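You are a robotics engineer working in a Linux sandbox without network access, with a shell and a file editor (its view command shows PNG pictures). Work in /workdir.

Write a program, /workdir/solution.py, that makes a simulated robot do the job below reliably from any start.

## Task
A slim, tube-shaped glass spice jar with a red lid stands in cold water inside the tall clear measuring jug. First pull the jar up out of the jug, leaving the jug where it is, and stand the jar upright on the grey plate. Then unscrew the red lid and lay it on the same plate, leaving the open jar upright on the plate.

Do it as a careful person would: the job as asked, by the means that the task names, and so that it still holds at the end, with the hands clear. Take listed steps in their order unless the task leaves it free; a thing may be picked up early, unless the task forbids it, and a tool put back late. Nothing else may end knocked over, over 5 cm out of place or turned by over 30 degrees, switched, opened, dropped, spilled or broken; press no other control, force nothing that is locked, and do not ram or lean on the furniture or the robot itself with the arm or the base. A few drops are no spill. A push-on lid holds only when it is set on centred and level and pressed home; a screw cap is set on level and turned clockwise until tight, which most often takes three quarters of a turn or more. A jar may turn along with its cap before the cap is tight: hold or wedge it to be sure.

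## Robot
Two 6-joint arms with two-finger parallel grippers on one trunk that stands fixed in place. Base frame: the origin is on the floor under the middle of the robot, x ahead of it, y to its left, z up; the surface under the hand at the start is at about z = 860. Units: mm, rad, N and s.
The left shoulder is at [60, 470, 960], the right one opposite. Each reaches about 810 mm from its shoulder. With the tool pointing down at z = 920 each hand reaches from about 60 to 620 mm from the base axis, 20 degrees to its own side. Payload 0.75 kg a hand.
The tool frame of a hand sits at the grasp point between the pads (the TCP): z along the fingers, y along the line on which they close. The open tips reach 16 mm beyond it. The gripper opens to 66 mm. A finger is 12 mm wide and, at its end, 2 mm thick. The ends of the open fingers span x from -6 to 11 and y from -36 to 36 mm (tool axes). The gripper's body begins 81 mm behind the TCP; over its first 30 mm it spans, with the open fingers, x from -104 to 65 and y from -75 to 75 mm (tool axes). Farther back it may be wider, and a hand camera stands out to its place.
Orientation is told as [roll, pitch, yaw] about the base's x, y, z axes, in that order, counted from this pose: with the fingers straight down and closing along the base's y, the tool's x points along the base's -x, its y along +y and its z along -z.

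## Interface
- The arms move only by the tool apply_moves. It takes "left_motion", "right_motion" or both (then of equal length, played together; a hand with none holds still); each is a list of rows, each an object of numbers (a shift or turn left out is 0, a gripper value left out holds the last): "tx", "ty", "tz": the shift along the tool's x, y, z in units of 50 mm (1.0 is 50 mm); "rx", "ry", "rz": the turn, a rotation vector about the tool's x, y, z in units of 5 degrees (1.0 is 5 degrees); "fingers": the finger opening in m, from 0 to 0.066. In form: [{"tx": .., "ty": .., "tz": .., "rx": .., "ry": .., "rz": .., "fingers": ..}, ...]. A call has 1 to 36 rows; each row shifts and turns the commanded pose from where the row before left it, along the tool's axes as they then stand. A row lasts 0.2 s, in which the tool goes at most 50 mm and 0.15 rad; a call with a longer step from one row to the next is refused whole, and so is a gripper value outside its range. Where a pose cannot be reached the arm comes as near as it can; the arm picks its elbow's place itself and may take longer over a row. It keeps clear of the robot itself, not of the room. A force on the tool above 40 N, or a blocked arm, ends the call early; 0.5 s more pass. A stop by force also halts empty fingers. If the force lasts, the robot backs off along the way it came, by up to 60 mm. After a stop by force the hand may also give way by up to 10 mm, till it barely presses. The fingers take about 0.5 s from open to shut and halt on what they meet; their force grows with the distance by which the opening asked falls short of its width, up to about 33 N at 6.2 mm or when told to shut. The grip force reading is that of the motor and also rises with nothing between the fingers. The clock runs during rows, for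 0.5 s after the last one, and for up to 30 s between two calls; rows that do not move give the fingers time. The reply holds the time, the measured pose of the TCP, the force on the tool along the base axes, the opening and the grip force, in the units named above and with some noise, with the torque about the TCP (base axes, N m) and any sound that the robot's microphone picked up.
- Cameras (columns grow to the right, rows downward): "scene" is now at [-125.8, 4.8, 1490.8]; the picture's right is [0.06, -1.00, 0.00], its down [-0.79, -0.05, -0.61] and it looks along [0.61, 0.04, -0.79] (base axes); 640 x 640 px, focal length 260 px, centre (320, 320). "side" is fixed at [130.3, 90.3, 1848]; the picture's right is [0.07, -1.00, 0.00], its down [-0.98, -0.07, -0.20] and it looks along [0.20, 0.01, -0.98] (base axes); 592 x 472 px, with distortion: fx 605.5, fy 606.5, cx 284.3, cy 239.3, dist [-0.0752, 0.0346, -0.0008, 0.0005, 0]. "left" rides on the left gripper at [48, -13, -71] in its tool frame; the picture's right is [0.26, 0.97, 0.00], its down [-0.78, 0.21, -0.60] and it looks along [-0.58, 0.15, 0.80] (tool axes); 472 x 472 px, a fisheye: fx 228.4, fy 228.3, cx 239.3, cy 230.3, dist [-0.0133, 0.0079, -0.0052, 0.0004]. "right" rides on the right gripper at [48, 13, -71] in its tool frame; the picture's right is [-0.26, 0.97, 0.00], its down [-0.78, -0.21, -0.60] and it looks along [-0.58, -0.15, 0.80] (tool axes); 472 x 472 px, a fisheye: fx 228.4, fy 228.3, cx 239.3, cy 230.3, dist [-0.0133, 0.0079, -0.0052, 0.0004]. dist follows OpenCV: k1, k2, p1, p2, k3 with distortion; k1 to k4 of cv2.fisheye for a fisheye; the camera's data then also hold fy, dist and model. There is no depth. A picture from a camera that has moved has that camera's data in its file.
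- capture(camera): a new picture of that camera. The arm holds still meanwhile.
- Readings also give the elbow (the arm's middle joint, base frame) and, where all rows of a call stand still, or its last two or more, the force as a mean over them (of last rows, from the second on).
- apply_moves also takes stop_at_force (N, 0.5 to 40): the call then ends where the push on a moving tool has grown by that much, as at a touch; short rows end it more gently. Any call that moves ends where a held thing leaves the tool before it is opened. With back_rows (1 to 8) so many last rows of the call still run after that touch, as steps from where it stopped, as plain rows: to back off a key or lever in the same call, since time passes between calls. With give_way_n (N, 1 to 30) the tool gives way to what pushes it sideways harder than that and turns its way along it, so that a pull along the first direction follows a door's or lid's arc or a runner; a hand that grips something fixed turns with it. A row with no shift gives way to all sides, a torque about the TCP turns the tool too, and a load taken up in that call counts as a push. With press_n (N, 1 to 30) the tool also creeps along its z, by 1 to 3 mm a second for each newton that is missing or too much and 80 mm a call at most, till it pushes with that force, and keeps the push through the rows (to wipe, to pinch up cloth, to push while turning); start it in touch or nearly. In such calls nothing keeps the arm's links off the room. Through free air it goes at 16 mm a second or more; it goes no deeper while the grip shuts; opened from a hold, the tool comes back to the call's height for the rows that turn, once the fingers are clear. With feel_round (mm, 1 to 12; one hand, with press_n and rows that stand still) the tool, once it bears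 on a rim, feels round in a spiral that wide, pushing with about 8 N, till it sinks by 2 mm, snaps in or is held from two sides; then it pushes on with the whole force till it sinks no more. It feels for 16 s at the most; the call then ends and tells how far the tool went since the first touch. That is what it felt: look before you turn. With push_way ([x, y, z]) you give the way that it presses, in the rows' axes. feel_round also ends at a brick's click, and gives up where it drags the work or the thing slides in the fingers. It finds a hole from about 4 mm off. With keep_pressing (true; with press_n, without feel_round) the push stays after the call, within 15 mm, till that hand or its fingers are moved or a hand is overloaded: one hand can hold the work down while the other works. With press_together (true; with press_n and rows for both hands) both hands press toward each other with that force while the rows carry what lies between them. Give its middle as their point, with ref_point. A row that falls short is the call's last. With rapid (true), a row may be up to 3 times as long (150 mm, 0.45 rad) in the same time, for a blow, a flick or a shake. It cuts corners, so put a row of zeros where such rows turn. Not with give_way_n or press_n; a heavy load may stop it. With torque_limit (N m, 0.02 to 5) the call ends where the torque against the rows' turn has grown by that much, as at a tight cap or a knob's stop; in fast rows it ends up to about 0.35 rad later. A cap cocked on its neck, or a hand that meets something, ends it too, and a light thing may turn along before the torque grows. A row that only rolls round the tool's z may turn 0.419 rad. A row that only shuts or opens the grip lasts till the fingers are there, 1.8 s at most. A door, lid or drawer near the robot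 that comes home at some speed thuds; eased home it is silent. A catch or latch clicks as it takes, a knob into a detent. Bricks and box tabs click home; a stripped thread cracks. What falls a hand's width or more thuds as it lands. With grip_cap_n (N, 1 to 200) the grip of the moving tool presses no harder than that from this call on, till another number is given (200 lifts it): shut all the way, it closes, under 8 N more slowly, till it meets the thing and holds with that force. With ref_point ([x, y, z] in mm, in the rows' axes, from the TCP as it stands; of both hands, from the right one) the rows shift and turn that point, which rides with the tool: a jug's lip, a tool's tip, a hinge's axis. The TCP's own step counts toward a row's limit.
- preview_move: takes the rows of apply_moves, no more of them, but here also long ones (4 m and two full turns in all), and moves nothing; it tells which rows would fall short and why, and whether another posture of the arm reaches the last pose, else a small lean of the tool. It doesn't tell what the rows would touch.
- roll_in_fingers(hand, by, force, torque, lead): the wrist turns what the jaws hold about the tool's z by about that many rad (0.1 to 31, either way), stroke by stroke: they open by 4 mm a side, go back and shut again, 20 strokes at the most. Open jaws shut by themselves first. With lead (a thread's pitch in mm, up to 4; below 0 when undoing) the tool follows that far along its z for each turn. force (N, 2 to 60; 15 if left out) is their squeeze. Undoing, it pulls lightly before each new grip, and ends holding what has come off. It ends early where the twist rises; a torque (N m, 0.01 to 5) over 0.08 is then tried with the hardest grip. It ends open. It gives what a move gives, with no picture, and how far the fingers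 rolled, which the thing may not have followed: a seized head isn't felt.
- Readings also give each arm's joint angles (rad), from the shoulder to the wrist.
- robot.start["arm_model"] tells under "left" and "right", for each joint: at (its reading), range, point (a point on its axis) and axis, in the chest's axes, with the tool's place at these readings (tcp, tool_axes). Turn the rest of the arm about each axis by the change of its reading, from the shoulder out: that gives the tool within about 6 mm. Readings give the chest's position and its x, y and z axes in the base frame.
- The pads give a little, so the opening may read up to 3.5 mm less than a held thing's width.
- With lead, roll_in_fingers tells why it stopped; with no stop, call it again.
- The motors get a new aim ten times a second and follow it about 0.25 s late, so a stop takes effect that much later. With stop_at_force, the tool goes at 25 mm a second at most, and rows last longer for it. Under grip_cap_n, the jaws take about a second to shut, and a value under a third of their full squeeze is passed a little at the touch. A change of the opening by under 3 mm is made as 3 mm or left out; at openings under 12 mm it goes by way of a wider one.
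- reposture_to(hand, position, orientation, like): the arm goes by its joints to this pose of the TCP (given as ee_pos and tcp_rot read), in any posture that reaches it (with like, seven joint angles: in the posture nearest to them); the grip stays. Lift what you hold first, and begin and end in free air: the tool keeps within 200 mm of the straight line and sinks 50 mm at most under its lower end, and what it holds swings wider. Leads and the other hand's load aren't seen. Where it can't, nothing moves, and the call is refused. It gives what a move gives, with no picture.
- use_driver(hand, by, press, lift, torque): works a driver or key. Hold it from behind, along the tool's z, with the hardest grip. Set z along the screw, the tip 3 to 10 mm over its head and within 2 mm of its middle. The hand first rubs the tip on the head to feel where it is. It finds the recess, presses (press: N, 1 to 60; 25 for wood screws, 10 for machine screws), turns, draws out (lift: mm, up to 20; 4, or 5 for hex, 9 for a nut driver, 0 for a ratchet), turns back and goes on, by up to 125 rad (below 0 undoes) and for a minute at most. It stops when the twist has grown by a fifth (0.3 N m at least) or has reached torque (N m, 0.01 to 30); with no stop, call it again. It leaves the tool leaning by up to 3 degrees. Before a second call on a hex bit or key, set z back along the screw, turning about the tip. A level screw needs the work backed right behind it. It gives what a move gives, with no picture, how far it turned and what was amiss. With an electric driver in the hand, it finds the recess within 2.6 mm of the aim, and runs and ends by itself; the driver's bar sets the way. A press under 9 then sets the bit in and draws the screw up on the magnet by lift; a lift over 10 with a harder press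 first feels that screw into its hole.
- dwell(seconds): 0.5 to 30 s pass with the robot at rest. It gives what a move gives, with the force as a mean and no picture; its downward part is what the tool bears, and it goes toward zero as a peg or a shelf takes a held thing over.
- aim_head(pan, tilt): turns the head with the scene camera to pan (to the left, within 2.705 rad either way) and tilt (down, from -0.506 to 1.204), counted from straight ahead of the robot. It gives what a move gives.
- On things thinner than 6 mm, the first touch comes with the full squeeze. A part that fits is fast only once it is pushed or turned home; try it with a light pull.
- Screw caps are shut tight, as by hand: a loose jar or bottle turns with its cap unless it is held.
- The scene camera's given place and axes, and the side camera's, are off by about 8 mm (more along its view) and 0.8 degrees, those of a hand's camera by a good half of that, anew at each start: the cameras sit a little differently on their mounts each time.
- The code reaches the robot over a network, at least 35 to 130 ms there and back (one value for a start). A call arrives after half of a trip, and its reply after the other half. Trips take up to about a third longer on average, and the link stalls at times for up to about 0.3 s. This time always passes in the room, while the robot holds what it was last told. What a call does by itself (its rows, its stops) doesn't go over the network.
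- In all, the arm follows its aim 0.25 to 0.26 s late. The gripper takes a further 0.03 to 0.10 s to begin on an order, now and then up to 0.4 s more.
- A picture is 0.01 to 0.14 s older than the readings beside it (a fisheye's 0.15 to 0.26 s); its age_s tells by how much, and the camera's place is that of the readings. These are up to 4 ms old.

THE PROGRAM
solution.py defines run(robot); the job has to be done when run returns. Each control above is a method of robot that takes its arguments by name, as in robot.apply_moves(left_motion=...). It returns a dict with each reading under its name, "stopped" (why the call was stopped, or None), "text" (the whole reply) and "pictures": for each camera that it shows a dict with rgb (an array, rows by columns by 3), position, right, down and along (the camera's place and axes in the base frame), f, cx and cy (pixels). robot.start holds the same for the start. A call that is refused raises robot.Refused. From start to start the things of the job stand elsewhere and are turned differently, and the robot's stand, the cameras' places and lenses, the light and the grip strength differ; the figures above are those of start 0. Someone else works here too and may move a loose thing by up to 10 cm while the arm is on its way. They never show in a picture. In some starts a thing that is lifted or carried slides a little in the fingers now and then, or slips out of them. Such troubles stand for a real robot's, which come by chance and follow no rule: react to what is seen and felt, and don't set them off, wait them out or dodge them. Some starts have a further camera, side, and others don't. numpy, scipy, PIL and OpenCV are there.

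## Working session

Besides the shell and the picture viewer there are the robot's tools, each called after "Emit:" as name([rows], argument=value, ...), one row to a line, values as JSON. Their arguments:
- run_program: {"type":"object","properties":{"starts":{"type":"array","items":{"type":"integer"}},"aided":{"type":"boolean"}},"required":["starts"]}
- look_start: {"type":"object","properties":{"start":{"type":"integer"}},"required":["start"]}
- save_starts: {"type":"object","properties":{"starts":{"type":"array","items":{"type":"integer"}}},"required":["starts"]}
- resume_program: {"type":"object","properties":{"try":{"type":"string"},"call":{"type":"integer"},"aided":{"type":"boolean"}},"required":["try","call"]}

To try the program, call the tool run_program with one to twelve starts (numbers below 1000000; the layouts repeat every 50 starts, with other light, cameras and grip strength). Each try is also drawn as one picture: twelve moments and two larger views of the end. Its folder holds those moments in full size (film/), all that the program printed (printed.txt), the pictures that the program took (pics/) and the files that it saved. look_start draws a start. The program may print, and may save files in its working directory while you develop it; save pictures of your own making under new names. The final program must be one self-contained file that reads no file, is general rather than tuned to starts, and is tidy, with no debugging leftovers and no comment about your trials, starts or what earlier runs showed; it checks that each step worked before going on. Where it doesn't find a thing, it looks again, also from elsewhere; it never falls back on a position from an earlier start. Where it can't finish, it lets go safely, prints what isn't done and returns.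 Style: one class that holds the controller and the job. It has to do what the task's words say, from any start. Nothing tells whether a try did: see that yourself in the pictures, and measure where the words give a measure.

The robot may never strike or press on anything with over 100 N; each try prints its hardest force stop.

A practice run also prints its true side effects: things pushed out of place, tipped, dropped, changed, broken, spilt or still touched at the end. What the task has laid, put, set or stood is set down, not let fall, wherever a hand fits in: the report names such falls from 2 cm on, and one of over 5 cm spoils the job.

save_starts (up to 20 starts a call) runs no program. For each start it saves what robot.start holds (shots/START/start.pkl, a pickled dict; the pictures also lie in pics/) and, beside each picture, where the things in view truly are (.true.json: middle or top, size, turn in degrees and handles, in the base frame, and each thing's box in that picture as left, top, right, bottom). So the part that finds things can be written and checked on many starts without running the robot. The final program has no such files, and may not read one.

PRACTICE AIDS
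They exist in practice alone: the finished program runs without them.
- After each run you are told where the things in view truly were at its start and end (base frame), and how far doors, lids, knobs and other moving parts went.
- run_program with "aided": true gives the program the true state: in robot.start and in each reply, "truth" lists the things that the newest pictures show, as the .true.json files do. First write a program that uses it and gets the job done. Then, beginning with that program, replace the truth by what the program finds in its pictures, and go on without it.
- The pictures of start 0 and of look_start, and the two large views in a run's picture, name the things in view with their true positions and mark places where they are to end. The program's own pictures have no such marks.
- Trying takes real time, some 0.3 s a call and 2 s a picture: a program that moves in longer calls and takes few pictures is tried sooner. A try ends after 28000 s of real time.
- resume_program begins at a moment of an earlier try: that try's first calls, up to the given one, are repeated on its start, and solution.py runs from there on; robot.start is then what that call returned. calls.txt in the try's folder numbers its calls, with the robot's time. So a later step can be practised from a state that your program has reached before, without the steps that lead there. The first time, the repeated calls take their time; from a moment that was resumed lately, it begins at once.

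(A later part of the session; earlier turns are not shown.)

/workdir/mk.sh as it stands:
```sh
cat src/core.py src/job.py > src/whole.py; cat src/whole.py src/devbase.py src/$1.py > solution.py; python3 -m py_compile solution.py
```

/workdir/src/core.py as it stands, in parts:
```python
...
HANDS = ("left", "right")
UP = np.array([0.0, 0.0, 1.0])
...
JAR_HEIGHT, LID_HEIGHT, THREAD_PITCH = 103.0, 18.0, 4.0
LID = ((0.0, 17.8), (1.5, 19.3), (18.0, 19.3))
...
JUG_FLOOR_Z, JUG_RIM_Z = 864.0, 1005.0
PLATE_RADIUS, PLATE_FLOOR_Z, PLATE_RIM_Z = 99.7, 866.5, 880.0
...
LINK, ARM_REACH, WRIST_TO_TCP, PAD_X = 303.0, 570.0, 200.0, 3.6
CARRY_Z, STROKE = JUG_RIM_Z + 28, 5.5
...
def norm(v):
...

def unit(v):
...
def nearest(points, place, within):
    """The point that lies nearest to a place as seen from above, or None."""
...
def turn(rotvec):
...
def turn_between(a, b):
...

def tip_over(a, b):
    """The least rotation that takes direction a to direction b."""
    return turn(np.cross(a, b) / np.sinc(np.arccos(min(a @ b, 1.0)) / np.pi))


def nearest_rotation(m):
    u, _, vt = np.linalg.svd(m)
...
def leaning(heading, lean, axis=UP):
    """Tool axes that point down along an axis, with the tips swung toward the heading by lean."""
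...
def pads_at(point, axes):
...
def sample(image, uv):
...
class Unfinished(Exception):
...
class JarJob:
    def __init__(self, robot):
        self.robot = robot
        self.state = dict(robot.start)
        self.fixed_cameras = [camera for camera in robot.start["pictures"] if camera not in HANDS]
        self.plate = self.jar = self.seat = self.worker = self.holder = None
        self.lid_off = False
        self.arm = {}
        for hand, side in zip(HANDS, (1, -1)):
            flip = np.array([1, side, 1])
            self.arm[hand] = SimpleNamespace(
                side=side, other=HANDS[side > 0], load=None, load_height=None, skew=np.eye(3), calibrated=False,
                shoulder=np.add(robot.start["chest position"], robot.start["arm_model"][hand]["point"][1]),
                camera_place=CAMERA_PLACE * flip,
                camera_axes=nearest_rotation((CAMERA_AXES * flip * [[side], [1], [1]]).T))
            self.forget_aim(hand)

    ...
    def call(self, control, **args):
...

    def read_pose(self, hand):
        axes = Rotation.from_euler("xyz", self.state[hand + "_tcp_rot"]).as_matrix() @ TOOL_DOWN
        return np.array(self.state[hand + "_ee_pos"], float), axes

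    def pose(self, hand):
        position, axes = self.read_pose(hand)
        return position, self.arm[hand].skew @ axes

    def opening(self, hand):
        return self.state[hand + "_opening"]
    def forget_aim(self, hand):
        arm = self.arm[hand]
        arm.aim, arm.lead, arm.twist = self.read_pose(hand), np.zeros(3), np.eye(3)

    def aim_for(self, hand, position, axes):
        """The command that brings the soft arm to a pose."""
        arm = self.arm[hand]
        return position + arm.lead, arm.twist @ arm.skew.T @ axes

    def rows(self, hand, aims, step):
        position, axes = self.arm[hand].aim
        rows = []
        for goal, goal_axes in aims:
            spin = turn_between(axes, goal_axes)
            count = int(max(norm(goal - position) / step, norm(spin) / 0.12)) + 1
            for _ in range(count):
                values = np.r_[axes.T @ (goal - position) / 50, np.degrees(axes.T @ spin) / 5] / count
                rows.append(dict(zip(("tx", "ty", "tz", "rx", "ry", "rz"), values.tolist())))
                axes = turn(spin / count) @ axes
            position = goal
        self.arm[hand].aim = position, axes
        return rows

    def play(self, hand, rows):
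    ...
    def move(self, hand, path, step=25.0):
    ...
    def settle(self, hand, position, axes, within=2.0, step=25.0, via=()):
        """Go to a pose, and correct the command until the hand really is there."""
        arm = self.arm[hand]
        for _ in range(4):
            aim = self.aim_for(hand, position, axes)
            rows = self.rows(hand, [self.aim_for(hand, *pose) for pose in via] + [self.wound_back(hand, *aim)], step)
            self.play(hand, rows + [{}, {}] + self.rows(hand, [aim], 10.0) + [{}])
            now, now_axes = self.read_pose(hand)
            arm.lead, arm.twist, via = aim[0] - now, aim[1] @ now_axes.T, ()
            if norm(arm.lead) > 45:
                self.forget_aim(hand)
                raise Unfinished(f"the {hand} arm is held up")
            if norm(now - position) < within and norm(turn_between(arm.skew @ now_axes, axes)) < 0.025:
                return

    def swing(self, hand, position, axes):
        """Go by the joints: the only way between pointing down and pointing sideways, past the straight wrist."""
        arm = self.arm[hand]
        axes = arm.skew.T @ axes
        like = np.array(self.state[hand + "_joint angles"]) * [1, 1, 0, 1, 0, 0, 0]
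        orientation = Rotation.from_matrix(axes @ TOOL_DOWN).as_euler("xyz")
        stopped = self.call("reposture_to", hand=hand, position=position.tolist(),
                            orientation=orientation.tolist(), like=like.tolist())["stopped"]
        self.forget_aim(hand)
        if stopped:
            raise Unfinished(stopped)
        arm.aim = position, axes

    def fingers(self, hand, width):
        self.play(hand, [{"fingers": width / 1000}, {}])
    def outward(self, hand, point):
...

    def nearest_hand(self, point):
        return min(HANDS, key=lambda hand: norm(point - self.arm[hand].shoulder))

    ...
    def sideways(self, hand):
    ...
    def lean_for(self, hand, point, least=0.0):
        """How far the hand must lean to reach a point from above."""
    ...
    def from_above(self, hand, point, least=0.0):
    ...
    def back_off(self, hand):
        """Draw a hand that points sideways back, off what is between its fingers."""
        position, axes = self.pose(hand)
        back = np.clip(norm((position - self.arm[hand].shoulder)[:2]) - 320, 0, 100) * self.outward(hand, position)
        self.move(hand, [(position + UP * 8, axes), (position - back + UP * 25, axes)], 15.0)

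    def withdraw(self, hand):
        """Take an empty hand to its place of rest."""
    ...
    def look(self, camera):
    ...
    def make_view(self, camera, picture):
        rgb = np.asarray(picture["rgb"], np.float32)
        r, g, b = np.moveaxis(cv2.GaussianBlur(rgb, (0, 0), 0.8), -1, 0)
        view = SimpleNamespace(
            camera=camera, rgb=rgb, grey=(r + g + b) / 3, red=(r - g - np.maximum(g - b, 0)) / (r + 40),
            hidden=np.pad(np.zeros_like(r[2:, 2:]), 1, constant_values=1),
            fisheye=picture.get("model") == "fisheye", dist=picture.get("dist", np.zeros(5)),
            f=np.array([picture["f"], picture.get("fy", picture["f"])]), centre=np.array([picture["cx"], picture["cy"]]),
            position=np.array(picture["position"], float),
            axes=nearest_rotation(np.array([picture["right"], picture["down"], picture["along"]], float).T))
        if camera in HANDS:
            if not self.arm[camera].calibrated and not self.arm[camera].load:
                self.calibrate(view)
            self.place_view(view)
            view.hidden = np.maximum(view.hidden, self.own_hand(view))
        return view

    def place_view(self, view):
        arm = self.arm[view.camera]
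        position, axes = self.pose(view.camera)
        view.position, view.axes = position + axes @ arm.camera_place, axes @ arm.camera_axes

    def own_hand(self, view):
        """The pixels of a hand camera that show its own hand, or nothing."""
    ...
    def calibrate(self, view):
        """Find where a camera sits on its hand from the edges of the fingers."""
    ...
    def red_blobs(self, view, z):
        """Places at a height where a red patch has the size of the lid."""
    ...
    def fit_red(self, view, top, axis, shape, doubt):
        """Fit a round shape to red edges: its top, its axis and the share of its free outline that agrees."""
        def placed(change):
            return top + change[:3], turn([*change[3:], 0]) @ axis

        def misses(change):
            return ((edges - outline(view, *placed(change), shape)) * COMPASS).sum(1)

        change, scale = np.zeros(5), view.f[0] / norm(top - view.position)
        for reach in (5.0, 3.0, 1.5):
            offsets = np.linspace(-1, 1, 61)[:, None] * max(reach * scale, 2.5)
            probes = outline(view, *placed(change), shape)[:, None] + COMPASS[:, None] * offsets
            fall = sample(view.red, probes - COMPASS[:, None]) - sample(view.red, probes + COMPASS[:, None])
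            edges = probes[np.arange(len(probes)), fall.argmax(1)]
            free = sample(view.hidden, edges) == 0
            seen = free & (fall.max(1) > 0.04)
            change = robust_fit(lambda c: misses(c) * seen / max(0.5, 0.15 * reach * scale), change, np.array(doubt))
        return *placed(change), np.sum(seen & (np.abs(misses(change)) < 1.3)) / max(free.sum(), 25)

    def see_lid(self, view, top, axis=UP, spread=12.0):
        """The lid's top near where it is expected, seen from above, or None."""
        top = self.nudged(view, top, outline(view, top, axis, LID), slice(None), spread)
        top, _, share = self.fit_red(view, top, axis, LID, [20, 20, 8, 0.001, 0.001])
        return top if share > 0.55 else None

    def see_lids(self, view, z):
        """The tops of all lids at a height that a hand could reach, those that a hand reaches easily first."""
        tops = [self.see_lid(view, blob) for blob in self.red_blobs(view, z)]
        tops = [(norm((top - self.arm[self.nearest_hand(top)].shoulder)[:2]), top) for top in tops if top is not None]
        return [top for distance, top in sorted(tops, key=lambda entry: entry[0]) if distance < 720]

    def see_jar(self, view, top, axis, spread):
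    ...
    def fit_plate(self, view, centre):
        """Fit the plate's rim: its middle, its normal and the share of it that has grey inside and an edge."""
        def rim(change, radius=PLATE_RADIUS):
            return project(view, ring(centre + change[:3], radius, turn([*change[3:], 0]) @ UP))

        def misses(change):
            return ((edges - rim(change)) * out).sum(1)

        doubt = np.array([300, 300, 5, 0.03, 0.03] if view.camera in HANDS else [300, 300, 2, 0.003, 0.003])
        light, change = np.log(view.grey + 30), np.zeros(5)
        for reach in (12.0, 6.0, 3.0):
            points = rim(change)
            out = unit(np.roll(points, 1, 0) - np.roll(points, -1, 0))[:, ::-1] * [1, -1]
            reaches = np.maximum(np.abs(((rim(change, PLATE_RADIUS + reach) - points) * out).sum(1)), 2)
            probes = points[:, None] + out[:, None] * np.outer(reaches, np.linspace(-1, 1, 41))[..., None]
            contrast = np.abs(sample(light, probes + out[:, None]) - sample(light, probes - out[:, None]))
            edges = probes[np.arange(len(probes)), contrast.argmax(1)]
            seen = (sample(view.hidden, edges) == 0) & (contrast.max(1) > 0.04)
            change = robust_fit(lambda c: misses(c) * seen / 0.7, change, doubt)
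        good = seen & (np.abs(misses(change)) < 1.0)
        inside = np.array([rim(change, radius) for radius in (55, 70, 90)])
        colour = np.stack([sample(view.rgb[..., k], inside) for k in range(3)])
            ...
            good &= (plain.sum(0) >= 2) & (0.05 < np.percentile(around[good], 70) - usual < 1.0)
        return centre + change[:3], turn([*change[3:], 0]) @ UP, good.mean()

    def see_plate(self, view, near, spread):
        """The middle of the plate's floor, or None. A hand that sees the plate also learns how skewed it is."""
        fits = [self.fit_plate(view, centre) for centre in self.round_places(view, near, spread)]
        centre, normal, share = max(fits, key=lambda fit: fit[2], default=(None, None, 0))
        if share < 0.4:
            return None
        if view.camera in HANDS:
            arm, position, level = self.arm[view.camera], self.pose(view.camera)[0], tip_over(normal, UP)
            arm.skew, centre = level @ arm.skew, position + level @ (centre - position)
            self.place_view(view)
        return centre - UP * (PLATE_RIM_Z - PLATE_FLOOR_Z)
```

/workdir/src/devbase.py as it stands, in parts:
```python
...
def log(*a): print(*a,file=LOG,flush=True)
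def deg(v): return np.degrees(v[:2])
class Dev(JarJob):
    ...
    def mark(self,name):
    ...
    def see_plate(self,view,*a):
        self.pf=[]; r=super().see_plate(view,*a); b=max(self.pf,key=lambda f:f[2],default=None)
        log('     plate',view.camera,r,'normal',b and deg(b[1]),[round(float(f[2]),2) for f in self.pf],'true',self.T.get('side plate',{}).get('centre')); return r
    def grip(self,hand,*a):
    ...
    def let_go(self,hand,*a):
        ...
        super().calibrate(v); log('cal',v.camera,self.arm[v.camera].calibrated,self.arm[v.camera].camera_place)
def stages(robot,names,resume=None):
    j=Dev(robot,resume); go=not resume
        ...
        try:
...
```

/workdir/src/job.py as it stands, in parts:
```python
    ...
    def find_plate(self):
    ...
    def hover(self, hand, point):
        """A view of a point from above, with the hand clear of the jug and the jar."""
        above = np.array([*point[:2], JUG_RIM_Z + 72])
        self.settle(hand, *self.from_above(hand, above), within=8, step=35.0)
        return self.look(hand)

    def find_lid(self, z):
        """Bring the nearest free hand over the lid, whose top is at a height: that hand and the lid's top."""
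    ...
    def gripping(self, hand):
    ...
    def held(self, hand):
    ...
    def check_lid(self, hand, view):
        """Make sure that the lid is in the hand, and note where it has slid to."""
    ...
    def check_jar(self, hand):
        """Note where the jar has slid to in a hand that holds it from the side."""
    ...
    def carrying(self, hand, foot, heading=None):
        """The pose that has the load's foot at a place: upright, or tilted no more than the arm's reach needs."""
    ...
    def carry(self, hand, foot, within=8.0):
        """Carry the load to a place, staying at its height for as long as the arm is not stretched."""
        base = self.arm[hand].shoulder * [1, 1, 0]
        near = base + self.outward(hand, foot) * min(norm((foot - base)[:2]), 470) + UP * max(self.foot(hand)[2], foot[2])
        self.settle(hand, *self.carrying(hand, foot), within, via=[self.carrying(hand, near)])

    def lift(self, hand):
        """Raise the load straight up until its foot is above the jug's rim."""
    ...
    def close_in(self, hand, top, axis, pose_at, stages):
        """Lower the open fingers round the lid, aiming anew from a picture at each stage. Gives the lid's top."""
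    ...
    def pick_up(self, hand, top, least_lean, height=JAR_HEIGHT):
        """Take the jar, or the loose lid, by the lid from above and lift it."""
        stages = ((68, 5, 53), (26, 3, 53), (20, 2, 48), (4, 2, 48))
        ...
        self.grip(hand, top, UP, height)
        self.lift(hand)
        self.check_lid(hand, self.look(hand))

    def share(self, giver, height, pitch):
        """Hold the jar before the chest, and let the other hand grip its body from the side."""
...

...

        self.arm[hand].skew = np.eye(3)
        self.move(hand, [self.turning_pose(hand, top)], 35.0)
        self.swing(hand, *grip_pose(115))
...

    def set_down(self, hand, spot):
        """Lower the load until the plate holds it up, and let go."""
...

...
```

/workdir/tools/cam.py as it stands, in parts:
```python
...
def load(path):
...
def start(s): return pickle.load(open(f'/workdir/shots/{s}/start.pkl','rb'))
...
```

View /workdir/out/m.png

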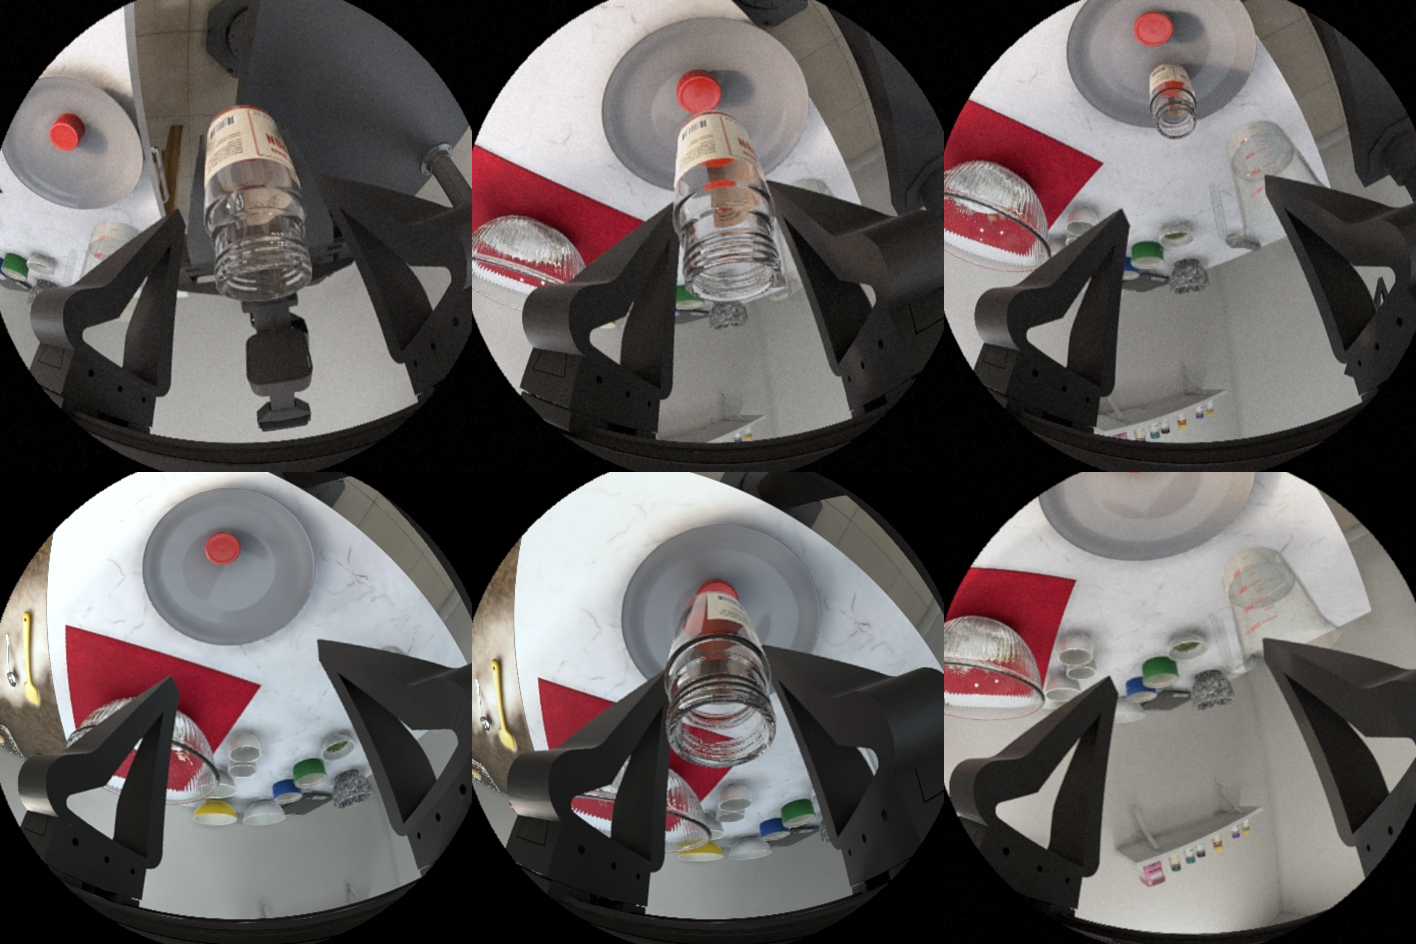

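```bash
cd /workdir && python3 - <<'E'
def edit(path,pairs):
    s=open(path).read()
    for a,b in pairs:
        assert s.count(a)==1,(s.count(a),a)
        s=s.replace(a,b)
    open(path,'w').write(s)
edit('src/core.py',[
('''def tip_over(a, b):
    """The least rotation that takes direction a to direction b."""
    return turn(np.cross(a, b) / np.sinc(np.arccos(min(a @ b, 1.0)) / np.pi))


''',''),
('load_height=None, skew=np.eye(3), calibrated=False,','load_height=None, calibrated=False,'),
('''        self.plate = self.jar = self.seat = self.worker = self.holder = None
        self.lid_off = False
''','''        self.plate = self.jug = self.jar = self.lid_offset = self.seat = self.worker = self.holder = None
        self.lid_off = False
'''),
('''    def read_pose(self, hand):''','''    def pose(self, hand):'''),
('''    def pose(self, hand):
        position, axes = self.read_pose(hand)
        return position, self.arm[hand].skew @ axes

''',''),
('= self.read_pose(hand), np.zeros(3)','= self.pose(hand), np.zeros(3)'),
('arm.twist @ arm.skew.T @ axes','arm.twist @ axes'),
('now, now_axes = self.read_pose(hand)','now, now_axes = self.pose(hand)'),
('turn_between(arm.skew @ now_axes, axes)','turn_between(now_axes, axes)'),
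('''        arm = self.arm[hand]
        axes = arm.skew.T @ axes
''',''),
('''        arm.aim = position, axes

    def fingers''','''        self.arm[hand].aim = position, axes

    def fingers'''),
('''        arm = self.arm[hand]
        return norm(position - WRIST_TO_TCP * arm.skew.T @ axes[:, 2] - arm.shoulder) < ARM_REACH''','''        return norm(position - WRIST_TO_TCP * axes[:, 2] - self.arm[hand].shoulder) < ARM_REACH'''),
('''            if not self.arm[camera].calibrated and not self.arm[camera].load:
                self.calibrate(view)
            self.place_view(view)
''','''            arm, (position, axes) = self.arm[camera], self.pose(camera)
            if not arm.calibrated and not arm.load:
                self.calibrate(view)
            view.position, view.axes = position + axes @ arm.camera_place, axes @ arm.camera_axes
'''),
('''    def place_view(self, view):
        arm = self.arm[view.camera]
        position, axes = self.pose(view.camera)
        view.position, view.axes = position + axes @ arm.camera_place, axes @ arm.camera_axes

''',''),
('''        top, _, share = self.fit_red(view, top, axis, LID, [20, 20, 8, 0.001, 0.001])''','''        height_doubt = 8 if norm(top - view.position) < 165 else 0.5
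        top, _, share = self.fit_red(view, top, axis, LID, [20, 20, height_doubt, 0.001, 0.001])'''),
('''"""Fit the plate's rim: its middle, its normal and the share of it that has grey inside and an edge."""''','''"""Fit the plate's rim: its middle, and the share of it that has an edge and plain grey inside."""'''),
('[300, 300, 5, 0.03, 0.03]','[300, 300, 5, 0.04, 0.04]'),
('''            seen = (sample(view.hidden, edges) == 0) & (contrast.max(1) > 0.04)
''','''            free = sample(view.hidden, edges) == 0
            seen = free & (contrast.max(1) > 0.04)
'''),
('''        return centre + change[:3], turn([*change[3:], 0]) @ UP, good.mean()''','''        return centre + change[:3], good.sum() / max(free.sum(), 65)'''),
('''        """The middle of the plate's floor, or None. A hand that sees the plate also learns how skewed it is."""
''','''        """The middle of the plate's floor, or None."""
'''),
('''        centre, normal, share = max(fits, key=lambda fit: fit[2], default=(None, None, 0))
        if share < 0.4:
            return None
        if view.camera in HANDS:
            arm, position, level = self.arm[view.camera], self.pose(view.camera)[0], tip_over(normal, UP)
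            arm.skew, centre = level @ arm.skew, position + level @ (centre - position)
            self.place_view(view)
        return centre - UP * (PLATE_RIM_Z - PLATE_FLOOR_Z)''','''        centre, share = max(fits, key=lambda fit: fit[1], default=(None, 0))
        return centre - UP * (PLATE_RIM_Z - PLATE_FLOOR_Z) if share > 0.4 else None'''),
('''    def nearest_hand(self, point):''','''    def distance(self, hand, point):
        return norm((point - self.arm[hand].shoulder)[:2])

    def drawn_in(self, hand, point, distance):
        """The point, drawn toward the shoulder until it lies within a distance of it."""
        return point - self.outward(hand, point) * max(self.distance(hand, point) - distance, 0)

    def nearest_hand(self, point):'''),
('key=lambda hand: norm(point - self.arm[hand].shoulder))','key=lambda hand: self.distance(hand, point))'),
('''np.clip(norm((position - self.arm[hand].shoulder)[:2]) - 320, 0, 100)''','''np.clip(self.distance(hand, position) - 320, 0, 100)'''),
('''        """The tops of all lids at a height that a hand could reach, those that a hand reaches easily first."""
        tops = [self.see_lid(view, blob) for blob in self.red_blobs(view, z)]
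        tops = [(norm((top - self.arm[self.nearest_hand(top)].shoulder)[:2]), top) for top in tops if top is not None]
        return [top for distance, top in sorted(tops, key=lambda entry: entry[0]) if distance < 720]
''','''        """The tops of the lids at a height that are within reach, the nearest to the robot first."""
        blobs = [blob for blob in self.red_blobs(view, z) if self.distance(self.nearest_hand(blob), blob) < 720]
        tops = [self.see_lid(view, blob) for blob in sorted(blobs, key=lambda blob: blob[0])]
        return [top for top in tops if top is not None]
'''),
])
edit('src/devbase.py',[
('''b=max(self.pf,key=lambda f:f[2],default=None)
        log('     plate',view.camera,r,'normal',b and deg(b[1]),[round(float(f[2]),2) for f in self.pf]''','''
        log('     plate',view.camera,r,[round(float(f[1]),2) for f in self.pf]'''),
])
s=open('src/job.py').read()
head=s[:s.index('    def set_down(')]
head=head.replace('''        self.arm[hand].skew = np.eye(3)
''','')
head=head.replace('''        above = np.array([*point[:2], JUG_RIM_Z + 72])
        self.settle(hand, *self.from_above(hand, above), within=8, step=35.0)
''','''        above = np.array([*point[:2], JUG_RIM_Z + 72]) - self.outward(hand, point) * 25
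        self.settle(hand, *self.from_above(hand, self.drawn_in(hand, above, 470)), within=8, step=35.0)
''')
head=head.replace('''        base = self.arm[hand].shoulder * [1, 1, 0]
        near = base + self.outward(hand, foot) * min(norm((foot - base)[:2]), 470) + UP * max(self.foot(hand)[2], foot[2])
''','''        near = self.drawn_in(hand, np.array([*foot[:2], max(self.foot(hand)[2], foot[2])]), 470)
''')
tail='''    def set_down(self, hand, spot, width=66):
        """Lower the load until it is held up from below, and let go."""
        position, axes = self.carrying(hand, spot)
        for depth in (7, 15, 23, 31):
            self.move(hand, [(position - UP * depth, axes)], 4.0)
            short = self.pose(hand)[0][2] - (position[2] - depth)
            if short > 6:
                self.move(hand, [(position + UP * (short - depth), axes)], 4.0)
                return self.let_go(hand, width)
        raise Unfinished("nothing is felt under the load")

    def follow_plate(self, view):
        plate = self.see_plate(view, self.plate, 140)
        if plate is None:
            raise Unfinished("the plate is not where it was")
        self.plate = plate

    def place_from_above(self, hand, choose_spot):
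        """Set the load down on the plate, at the spot that choose_spot picks from a view of it."""
        lookout = self.drawn_in(hand, self.plate - self.outward(hand, self.plate) * 55, 490)
        self.carry(hand, lookout + UP * (183 - self.arm[hand].load_height))
        spot = None
        for _ in range(4):
            view = self.look(hand)
            self.follow_plate(view)
            aimed_at, spot = spot, choose_spot(view)
            self.settle(hand, *self.carrying(hand, spot + UP * 28), within=2.5, step=15.0)
            if aimed_at is not None and norm(spot - aimed_at) < 20:
                return self.set_down(hand, spot)
        raise Unfinished("the plate does not keep still")

    def place_from_side(self, hand):
        """Stand the jar on the middle of the plate, steered by a fixed camera that sees both."""
        for camera in self.fixed_cameras:
            sight = np.array(self.robot.start["pictures"][camera]["position"]) - self.plate
            self.carry(hand, self.plate + sight / sight[2] * (JAR_HEIGHT + 45) - UP * JAR_HEIGHT)
            self.check_jar(hand)
            view, top = self.look(camera), self.held(hand)[0]
            plate, lid = self.see_plate(view, self.plate, 140), nearest(self.red_blobs(view, top[2]), top, 75)
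            if plate is not None and lid is not None:
                break
        else:
            raise Unfinished("no camera sees both the jar and the plate")
        for _ in range(3):
            self.plate, spot = plate, plate + top - lid
            self.settle(hand, *self.carrying(hand, spot + UP * 28), within=3, step=15.0)
            plate = self.see_plate(self.look(camera), plate, 140)
            if plate is None or norm(plate - self.plate) < 12:
                return self.set_down(hand, spot)
        raise Unfinished("the plate does not keep still")

    def inspect(self, height):
        """Look at the plate from above: the view, and the top of the lid that is expected at a height over it."""
        view = self.hover(self.worker, self.plate)
        self.follow_plate(view)
        top = nearest(self.see_lids(view, self.plate[2] + height), self.plate, 48)
        if top is None:
            raise Unfinished("the lid is not seen over the plate's floor")
        return view, top

    # ---- The job

    def lean_for_plate(self, hand):
        return self.lean_for(hand, self.plate + self.outward(hand, self.plate) * 35 + UP * 75)

    def reaches_plate_upright(self, hand):
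        if self.sideways(hand) or self.distance(hand, self.plate) > 680:
            return False
        return (self.carrying(hand, self.plate)[1] @ self.arm[hand].load[1])[2] > np.cos(0.06)

    def stand_jar(self):
        """Pull the jar out of the jug and stand it on the plate, by way of the other hand if the plate is too far."""
        hand = next((hand for hand in HANDS if self.arm[hand].load), None)
        if hand is None:
            self.find_plate()
            hand, top = self.find_lid(JUG_FLOOR_Z + JAR_HEIGHT)
            on_plate = norm((top - self.plate)[:2]) < PLATE_RADIUS + 20
            foot = self.pick_up(hand, top, self.lean_for_plate(hand) if on_plate else 0.13)
            self.jug = None if on_plate else foot
        self.find_plate()
        if self.reaches_plate_upright(hand):
            self.place_from_above(hand, lambda view: self.plate - self.outward(hand, self.plate) * 10)
        else:
            if not self.sideways(hand):
                self.share(hand, height=57, pitch=0.27)
                self.let_go(hand)
                self.withdraw(hand)
                hand = self.arm[hand].other
            self.place_from_side(hand)
        self.jug = None
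        self.withdraw(hand)
        self.worker = self.nearest_hand(self.plate)
        self.holder = self.arm[self.worker].other
        self.jar = self.inspect(JAR_HEIGHT)[1]

    def seated_top(self):
        """Where the worker finds the lid's top on the jar in the holder's hand."""
        return self.held(self.holder)[0] + self.seat.offset

    def hold_jar(self):
        """Get the jar into the holder's hand, and note the pose in which the worker can take it back."""
        worker, holder = self.worker, self.holder
        if not self.arm[worker].load:
            top, self.jar = self.jar, None
            if top is None:
                top = self.find_lid(PLATE_FLOOR_Z + JAR_HEIGHT)[1]
            self.pick_up(worker, top, self.lean_for_plate(worker))
        self.share(worker, height=30, pitch=0.03)
        (top, axis), axes = self.held(worker), self.pose(worker)[1]
        self.seat = SimpleNamespace(offset=top - self.held(holder)[0], axis=axis, axes=axes)
        self.let_go(worker, 56)
        top = self.close_in(worker, top, axis, lambda point: pads_at(point, axes), [(10, 2, 56)])
        self.seat.offset = top - self.held(holder)[0]

    def turn_lid(self):
        """Grip the lid with the wrist wound up, and turn it back in one long stroke."""
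        hand, top, axis = self.worker, self.seated_top(), self.seat.axis
        square = leaning(self.outward(hand, top), 0, axis)
        wound = square @ turn([0, 0, STROKE / 2])
        self.move(hand, [(top + axis * 35, axes) for axes in (self.pose(hand)[1], square, wound)])
        top = self.close_in(hand, top, axis, lambda point: (point, wound), [(20, 2, 56), (3, 2, 56)])
        self.grip(hand, top, axis, LID_HEIGHT)
        position, axes = self.pose(hand)
        rise = axis * THREAD_PITCH * STROKE / (2 * np.pi)
        self.move(hand, [(position + rise * share, axes @ turn([0, 0, -STROKE * share])) for share in (0.25, 0.5, 0.75, 1)])

    def lid_lifts(self):
        """Pull lightly at the lid, and go back if it does not part from the jar."""
        position, axes = self.pose(self.worker)
        gap = self.held(self.worker)[0] - self.seated_top()
        self.move(self.worker, [(position + self.seat.axis * 16, axes)], 3.0)
        if (self.held(self.worker)[0] - self.seated_top() - gap) @ self.seat.axis > 8:
            return True
        self.move(self.worker, [(position, axes)], 5.0)
        return False

    def unscrew(self):
        hand = self.worker
        if not self.arm[self.holder].load:
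            self.hold_jar()
        for _ in range(4):
            if not self.arm[hand].load:
                self.turn_lid()
            if self.lid_lifts():
                self.lid_off = True
                return
            self.let_go(hand, 56)
        raise Unfinished("the lid does not come off")

    def lay_lid(self):
        hand = self.worker
        if not self.arm[hand].load:
            self.pick_up(*self.find_lid(PLATE_FLOOR_Z + LID_HEIGHT), 0.0, LID_HEIGHT)
        elif norm(self.held(hand)[0] - self.seated_top()) < 50:
            position, axes = self.pose(hand)
            position = position + self.seat.axis * 28
            self.move(hand, [(position, axes), (position, leaning(self.outward(hand, position), 0))], 10.0)
            self.check_lid(hand, self.look(hand))
        self.place_from_above(hand, lambda view: self.plate - self.outward(hand, self.plate) * 32)
        self.rise(hand)
        self.lid_offset = (self.inspect(LID_HEIGHT)[1] - self.plate) * [1, 1, 0]

    def take_back(self):
        """The worker takes the jar out of the holder's hand, gripping it below its shoulder."""
        worker, holder, axis, axes = self.worker, self.holder, self.seat.axis, self.seat.axes
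        if not self.arm[worker].load:
            top = self.seated_top()
            self.fingers(worker, 66)
            self.settle(worker, *pads_at(top + axis * 25, axes), via=[pads_at(top + axis * 70, axes)])
            self.settle(worker, *pads_at(top - axis * 30, axes), step=10.0)
            self.grip(worker, top, axis)
        self.let_go(holder)
        self.back_off(holder)
        self.lift(worker)
        self.withdraw(holder)

    def beside_lid(self, view):
        lid = nearest(self.see_lids(view, self.plate[2] + LID_HEIGHT), self.plate, 60)
        if lid is not None:
            self.lid_offset = (lid - self.plate) * [1, 1, 0]
        return self.plate + self.lid_offset + 57 * unit(5 * self.outward(self.worker, self.plate) - self.lid_offset)

    def stand_open_jar(self):
        if self.arm[self.holder].load:
            self.take_back()
        if self.arm[self.worker].load:
            self.place_from_above(self.worker, self.beside_lid)
            self.rise(self.worker)
        view, _ = self.inspect(LID_HEIGHT)
        self.withdraw(self.worker)

    def clear_hands(self):
        """Find out what each hand still holds, and take the empty ones out of the way."""
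        self.call("dwell", seconds=1.0)
        for hand in sorted(HANDS, key=self.sideways):
            if self.arm[hand].load and not self.gripping(hand):
                self.arm[hand].load = None
            if not self.arm[hand].load:
                if self.opening(hand) < 46:
                    self.fingers(hand, 53)
                self.withdraw(hand)
                self.fingers(hand, 66)

    def put_down(self):
        """Set down whatever is still held: back into the jug, or else on the plate."""
        if self.seat and self.arm[self.holder].load and not self.lid_off:
            self.let_go(self.worker)
        for hand in sorted(HANDS, key=self.sideways):
            if self.arm[hand].load:
                if self.seat and hand == self.holder:
                    self.take_back()
                    hand = self.worker
                spot = self.plate + self.outward(hand, self.plate) * (-32 if self.arm[hand].load_height == LID_HEIGHT else 25)
                if not self.sideways(hand):
                    spot = spot if self.jug is None else self.jug
                    self.lift(hand)
                    self.carry(hand, np.array([*spot[:2], CARRY_Z]))
                self.carry(hand, spot + UP * 28, within=3)
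                self.set_down(hand, spot, 53)
                self.withdraw(hand)

    def attempt(self, step, tries):
        for _ in range(tries):
            try:
                step()
                return True
            except (Unfinished, self.robot.Refused) as trouble:
                print(f"Trouble in {step.__name__}: {trouble}")
                if step != self.clear_hands:
                    self.attempt(self.clear_hands, 2)
        return False

    def run(self):
        steps = {"pull the jar out and stand it on the plate": self.stand_jar,
                 "unscrew the lid": self.unscrew,
                 "lay the lid on the plate": self.lay_lid,
                 "leave the open jar upright on the plate": self.stand_open_jar}
        for hand in HANDS:
            self.make_view(hand, self.robot.start["pictures"][hand])
        self.attempt(self.clear_hands, 2)
        for done, step in enumerate(steps.values()):
            if not self.attempt(step, 4):
                print("Not done: " + "; ".join(list(steps)[done:]) + ".")
                if not self.attempt(self.put_down, 2):
                    print("A hand may still hold something: it found no safe place to let go.")
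                return
        print("Done: the open jar and its lid are on the plate.")
'''
head=head.replace('''        """Take the jar, or the loose lid, by the lid from above and lift it."""''','''        """Take the jar, or the loose lid, by the lid from above and lift it. Gives the spot where it stood."""''')
head=head.replace('''        self.lift(hand)
        self.check_lid(hand, self.look(hand))
''','''        self.lift(hand)
        self.check_lid(hand, self.look(hand))
        return top - UP * height
''')
open('src/job.py','w').write(head+tail)
s=open('src/devbase.py').read()
s=s.replace('''def stages(''','''    def attempt(self,step,tries):
        def f():
            if step.__name__!='clear_hands': self.mark(step.__name__+('_again' if step.__name__ in self.marks else ''))
            try: step()
            except Exception as e:
                log('UNFINISHED',step.__name__,repr(e),' < '.join(fr.name for fr in traceback.extract_tb(e.__traceback__)[::-1])); raise
        f.__name__=step.__name__
        return super().attempt(step if step.__name__=='clear_hands' else f,tries)
def stages(''')
open('src/devbase.py','w').write(s)
E
cat > src/full.py <<'E'
def run(robot):
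    j=Dev(robot); j.run(); j.mark('end')
E
sh mk.sh full
```

```text
(no output)
```

Emit:
run_program(starts=[7,2,39,21,23,26,9,5], aided=true)

```text
start 7: the program ran to its end; ended at 279 s after 143 calls; force stops 0; side effects: none; picture: runs/013_start7/film.png
truly, at the start (base frame, mm): saffron jar middle [440.0, 187.0, 914.0], turned -90.0 degrees; side plate middle [422.0, -123.0, 870.0], turned 96.0 degrees; lid middle [440.0, 187.0, 958.0], turned -90.0 degrees; measuring jug middle [455.0, 187.0, 932.0], turned 0.0 degrees; dish of chopped pistachios middle [650.0, 250.0, 875.0], turned -90.0 degrees; pestle middle [630.0, 487.0, 879.0], turned -82.0 degrees; utensil drawer middle [513.0, 110.0, 742.0], slid to 0.0 (shut 0.0, open 340.0); ramekin of semolina middle [770.0, 260.0, 883.0], turned -90.0 degrees
truly, at the end (base frame, mm): saffron jar middle [444.0, -110.0, 916.0], turned 172.0 degrees; side plate middle [422.0, -123.0, 870.0], turned 96.0 degrees; measuring jug middle [455.0, 187.0, 932.0], turned 0.0 degrees; lid middle [397.0, -145.0, 875.0], turned -9.0 degrees
truly, parts that move: utensil drawer slides from 0 (shut) to 340 (open) mm: 0 at the start, 0 to 0 on the way, 0 at the end
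Done: the open jar and its lid are on the plate.

start 2: the program ran to its end; ended at 264 s after 135 calls; force stops 0; side effects: none; picture: runs/013_start2/film.png
truly, at the start (base frame, mm): saffron jar middle [490.0, 214.0, 914.0], turned -90.0 degrees; side plate middle [459.0, 11.0, 870.0], turned 11.0 degrees; lid middle [490.0, 214.0, 958.0], turned -90.0 degrees; measuring jug middle [505.0, 214.0, 932.0], turned 0.0 degrees; linen drawer middle [563.0, -570.0, 742.0], slid to 0.0 (shut 0.0, open 340.0); spatula middle [730.0, -435.0, 864.0], turned -8.0 degrees; dish of chopped pistachios middle [700.0, 250.0, 875.0], turned -90.0 degrees; teaspoon middle [740.0, -495.0, 867.0], turned -5.0 degrees; utensil drawer middle [563.0, 110.0, 742.0], slid to 0.0 (shut 0.0, open 340.0); nankhatai round middle [700.0, -755.0, 873.0], turned 10.0 degrees; pestle middle [680.0, 514.0, 879.0], turned -82.0 degrees
truly, at the end (base frame, mm): saffron jar middle [475.0, -17.0, 916.0], turned 173.0 degrees; side plate middle [456.0, 8.0, 870.0], turned 12.0 degrees; measuring jug middle [505.0, 214.0, 932.0], turned 0.0 degrees; lid middle [434.0, 29.0, 875.0], turned -68.0 degrees
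truly, parts that move: linen drawer slides from 0 (shut) to 340 (open) mm: 0 at the start, 0 to 0 on the way, 0 at the end; utensil drawer slides from 0 (shut) to 340 (open) mm: 0 at the start, 0 to 0 on the way, 0 at the end
Trouble in lay_lid: the plate is not where it was
Trouble in lay_lid: the plate is not where it was
Trouble in lay_lid: the plate is not where it was
Trouble in lay_lid: the plate is not where it was
Not done: lay the lid on the plate; leave the open jar upright on the plate.

start 39: the program ran to its end; ended at 272 s after 142 calls; force stops 0; side effects: none; picture: runs/013_start39/film.png
truly, at the start (base frame, mm): saffron jar middle [440.0, 44.0, 914.0], turned -90.0 degrees; side plate middle [402.0, -346.0, 870.0], turned 10.0 degrees; lid middle [440.0, 44.0, 958.0], turned -90.0 degrees; measuring jug middle [455.0, 44.0, 932.0], turned 0.0 degrees
truly, at the end (base frame, mm): saffron jar middle [423.0, -342.0, 916.0], turned 156.0 degrees; side plate middle [402.0, -346.0, 870.0], turned 10.0 degrees; lid middle [370.0, -358.0, 875.0], turned -9.0 degrees; measuring jug middle [455.0, 44.0, 932.0], turned 0.0 degrees; pestle middle [630.0, 344.0, 879.0], turned -82.0 degrees
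truly, parts that move: utensil drawer slides from 0 (shut) to 340 (open) mm: 0 at the start, 0 to 0 on the way, 0 at the end; linen drawer slides from 0 (shut) to 340 (open) mm: 0 at the start, 0 to 0 on the way, 0 at the end
Trouble in lay_lid: the plate is not where it was
Done: the open jar and its lid are on the plate.

start 21: the program ran to its end; ended at 251 s after 138 calls; force stops 1, the hardest at 46 N; side effects: none; picture: runs/013_start21/film.png
truly, at the start (base frame, mm): saffron jar middle [390.0, 82.0, 914.0], turned -90.0 degrees; side plate middle [328.0, -228.0, 870.0], turned 75.0 degrees; lid middle [390.0, 82.0, 958.0], turned -90.0 degrees; measuring jug middle [405.0, 82.0, 932.0], turned 0.0 degrees; utensil drawer middle [463.0, 110.0, 742.0], slid to 0.0 (shut 0.0, open 340.0); dish of chopped pistachios middle [600.0, 250.0, 875.0], turned -90.0 degrees
truly, at the end (base frame, mm): saffron jar middle [352.0, -209.0, 916.0], turned 179.0 degrees; side plate middle [328.0, -228.0, 870.0], turned 75.0 degrees; lid middle [306.0, -248.0, 875.0], turned 13.0 degrees; measuring jug middle [405.0, 82.0, 932.0], turned 0.0 degrees; pestle middle [580.0, 382.0, 879.0], turned -82.0 degrees; dish of chopped pistachios middle [600.0, 250.0, 875.0], turned -90.0 degrees
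truly, parts that move: utensil drawer slides from 0 (shut) to 340 (open) mm: 0 at the start, 0 to 0 on the way, 0 at the end; linen drawer slides from 0 (shut) to 340 (open) mm: 0 at the start, 0 to 0 on the way, 0 at the end
Trouble in unscrew: the lid is not seen in the right hand
Trouble in lay_lid: stopped in row 3 (right hand): the force on the tool passed its limit at 46 N (the readings are from after the stop); the commanded pose is now the measured one
Done: the open jar and its lid are on the plate.

start 23: the program ran to its end; ended at 242 s after 132 calls; force stops 0; side effects: none; picture: runs/013_start23/film.png
truly, at the start (base frame, mm): saffron jar middle [440.0, 65.0, 914.0], turned -90.0 degrees; side plate middle [387.0, -154.0, 870.0], turned -170.0 degrees; lid middle [440.0, 65.0, 958.0], turned -90.0 degrees; measuring jug middle [455.0, 65.0, 932.0], turned 0.0 degrees; utensil drawer middle [513.0, 60.0, 742.0], slid to 0.0 (shut 0.0, open 340.0); dish of chopped pistachios middle [650.0, 200.0, 875.0], turned -90.0 degrees
truly, at the end (base frame, mm): saffron jar middle [408.0, -141.0, 916.0], turned -174.0 degrees; side plate middle [389.0, -159.0, 870.0], turned -168.0 degrees; lid middle [367.0, -182.0, 875.0], turned 17.0 degrees; measuring jug middle [455.0, 65.0, 932.0], turned 0.0 degrees; pestle middle [630.0, 365.0, 879.0], turned -82.0 degrees
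truly, parts that move: utensil drawer slides from 0 (shut) to 340 (open) mm: 0 at the start, 0 to 0 on the way, 0 at the end
Done: the open jar and its lid are on the plate.

start 26: the program ran to its end; ended at 212 s after 115 calls; force stops 0; side effects: none; picture: runs/013_start26/film.png
truly, at the start (base frame, mm): saffron jar middle [390.0, 243.0, 914.0], turned -90.0 degrees; side plate middle [378.0, 46.0, 870.0], turned -16.0 degrees; lid middle [390.0, 243.0, 958.0], turned -90.0 degrees; measuring jug middle [405.0, 243.0, 932.0], turned 0.0 degrees; spatula middle [630.0, -385.0, 864.0], turned -8.0 degrees; linen drawer middle [463.0, -520.0, 742.0], slid to 0.0 (shut 0.0, open 340.0); teaspoon middle [640.0, -445.0, 867.0], turned -5.0 degrees; nankhatai round middle [600.0, -705.0, 873.0], turned 10.0 degrees; dish of chopped pistachios middle [600.0, 300.0, 875.0], turned -90.0 degrees; nankhatai round middle [710.0, -705.0, 873.0], turned -172.0 degrees; nankhatai round middle [600.0, -815.0, 873.0], turned 160.0 degrees; utensil drawer middle [463.0, 160.0, 742.0], slid to 0.0 (shut 0.0, open 340.0)
truly, at the end (base frame, mm): saffron jar middle [395.0, 28.0, 916.0], turned -109.0 degrees; side plate middle [378.0, 46.0, 870.0], turned -17.0 degrees; measuring jug middle [405.0, 243.0, 932.0], turned 0.0 degrees; lid middle [357.0, 70.0, 875.0], turned 14.0 degrees; dish of chopped pistachios middle [600.0, 300.0, 875.0], turned -90.0 degrees; pestle middle [580.0, 543.0, 879.0], turned -82.0 degrees
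truly, parts that move: linen drawer slides from 0 (shut) to 340 (open) mm: 0 at the start, 0 to 0 on the way, 0 at the end; utensil drawer slides from 0 (shut) to 340 (open) mm: 0 at the start, 0 to 0 on the way, 0 at the end
Done: the open jar and its lid are on the plate.

start 9: the program ran to its end; ended at 274 s after 139 calls; force stops 0; side effects: none; picture: runs/013_start9/film.png
truly, at the start (base frame, mm): saffron jar middle [396.0, 150.0, 914.0], turned -90.0 degrees; side plate middle [456.0, -32.0, 870.0], turned 178.0 degrees; lid middle [396.0, 150.0, 958.0], turned -90.0 degrees; measuring jug middle [411.0, 150.0, 932.0], turned 0.0 degrees; pestle middle [586.0, 450.0, 879.0], turned -82.0 degrees; dish of chopped pistachios middle [650.0, 250.0, 875.0], turned -90.0 degrees; utensil drawer middle [513.0, 110.0, 742.0], slid to 0.0 (shut 0.0, open 340.0)
truly, at the end (base frame, mm): saffron jar middle [466.0, -15.0, 916.0], turned -174.0 degrees; side plate middle [455.0, -33.0, 870.0], turned 178.0 degrees; measuring jug middle [411.0, 150.0, 932.0], turned 0.0 degrees; pestle middle [586.0, 450.0, 879.0], turned -82.0 degrees; lid middle [429.0, -54.0, 875.0], turned 29.0 degrees
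truly, parts that move: utensil drawer slides from 0 (shut) to 340 (open) mm: 0 at the start, 0 to 0 on the way, 0 at the end
Trouble in lay_lid: the plate is not where it was
Trouble in lay_lid: the plate is not where it was
Trouble in lay_lid: the plate is not where it was
Trouble in lay_lid: the plate is not where it was
Not done: lay the lid on the plate; leave the open jar upright on the plate.

start 5: the program ran to its end; ended at 239 s after 131 calls; force stops 0; side effects: none; picture: runs/013_start5/film.png
truly, at the start (base frame, mm): saffron jar middle [408.0, 100.0, 914.0], turned -90.0 degrees; side plate middle [427.0, -252.0, 870.0], turned 147.0 degrees; lid middle [408.0, 100.0, 958.0], turned -90.0 degrees; measuring jug middle [423.0, 100.0, 932.0], turned 0.0 degrees; utensil drawer middle [513.0, 60.0, 742.0], slid to 0.0 (shut 0.0, open 340.0); dish of chopped pistachios middle [650.0, 200.0, 875.0], turned -90.0 degrees
truly, at the end (base frame, mm): saffron jar middle [446.0, -233.0, 916.0], turned 167.0 degrees; side plate middle [427.0, -252.0, 870.0], turned 147.0 degrees; lid middle [399.0, -267.0, 875.0], turned -2.0 degrees; measuring jug middle [423.0, 100.0, 932.0], turned 0.0 degrees; pestle middle [598.0, 400.0, 879.0], turned -82.0 degrees
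truly, parts that move: utensil drawer slides from 0 (shut) to 340 (open) mm: 0 at the start, 0 to 0 on the way, 0 at the end; linen drawer slides from 0 (shut) to 340 (open) mm: 0 at the start, 0 to 0 on the way, 0 at the end
Done: the open jar and its lid are on the plate.
```

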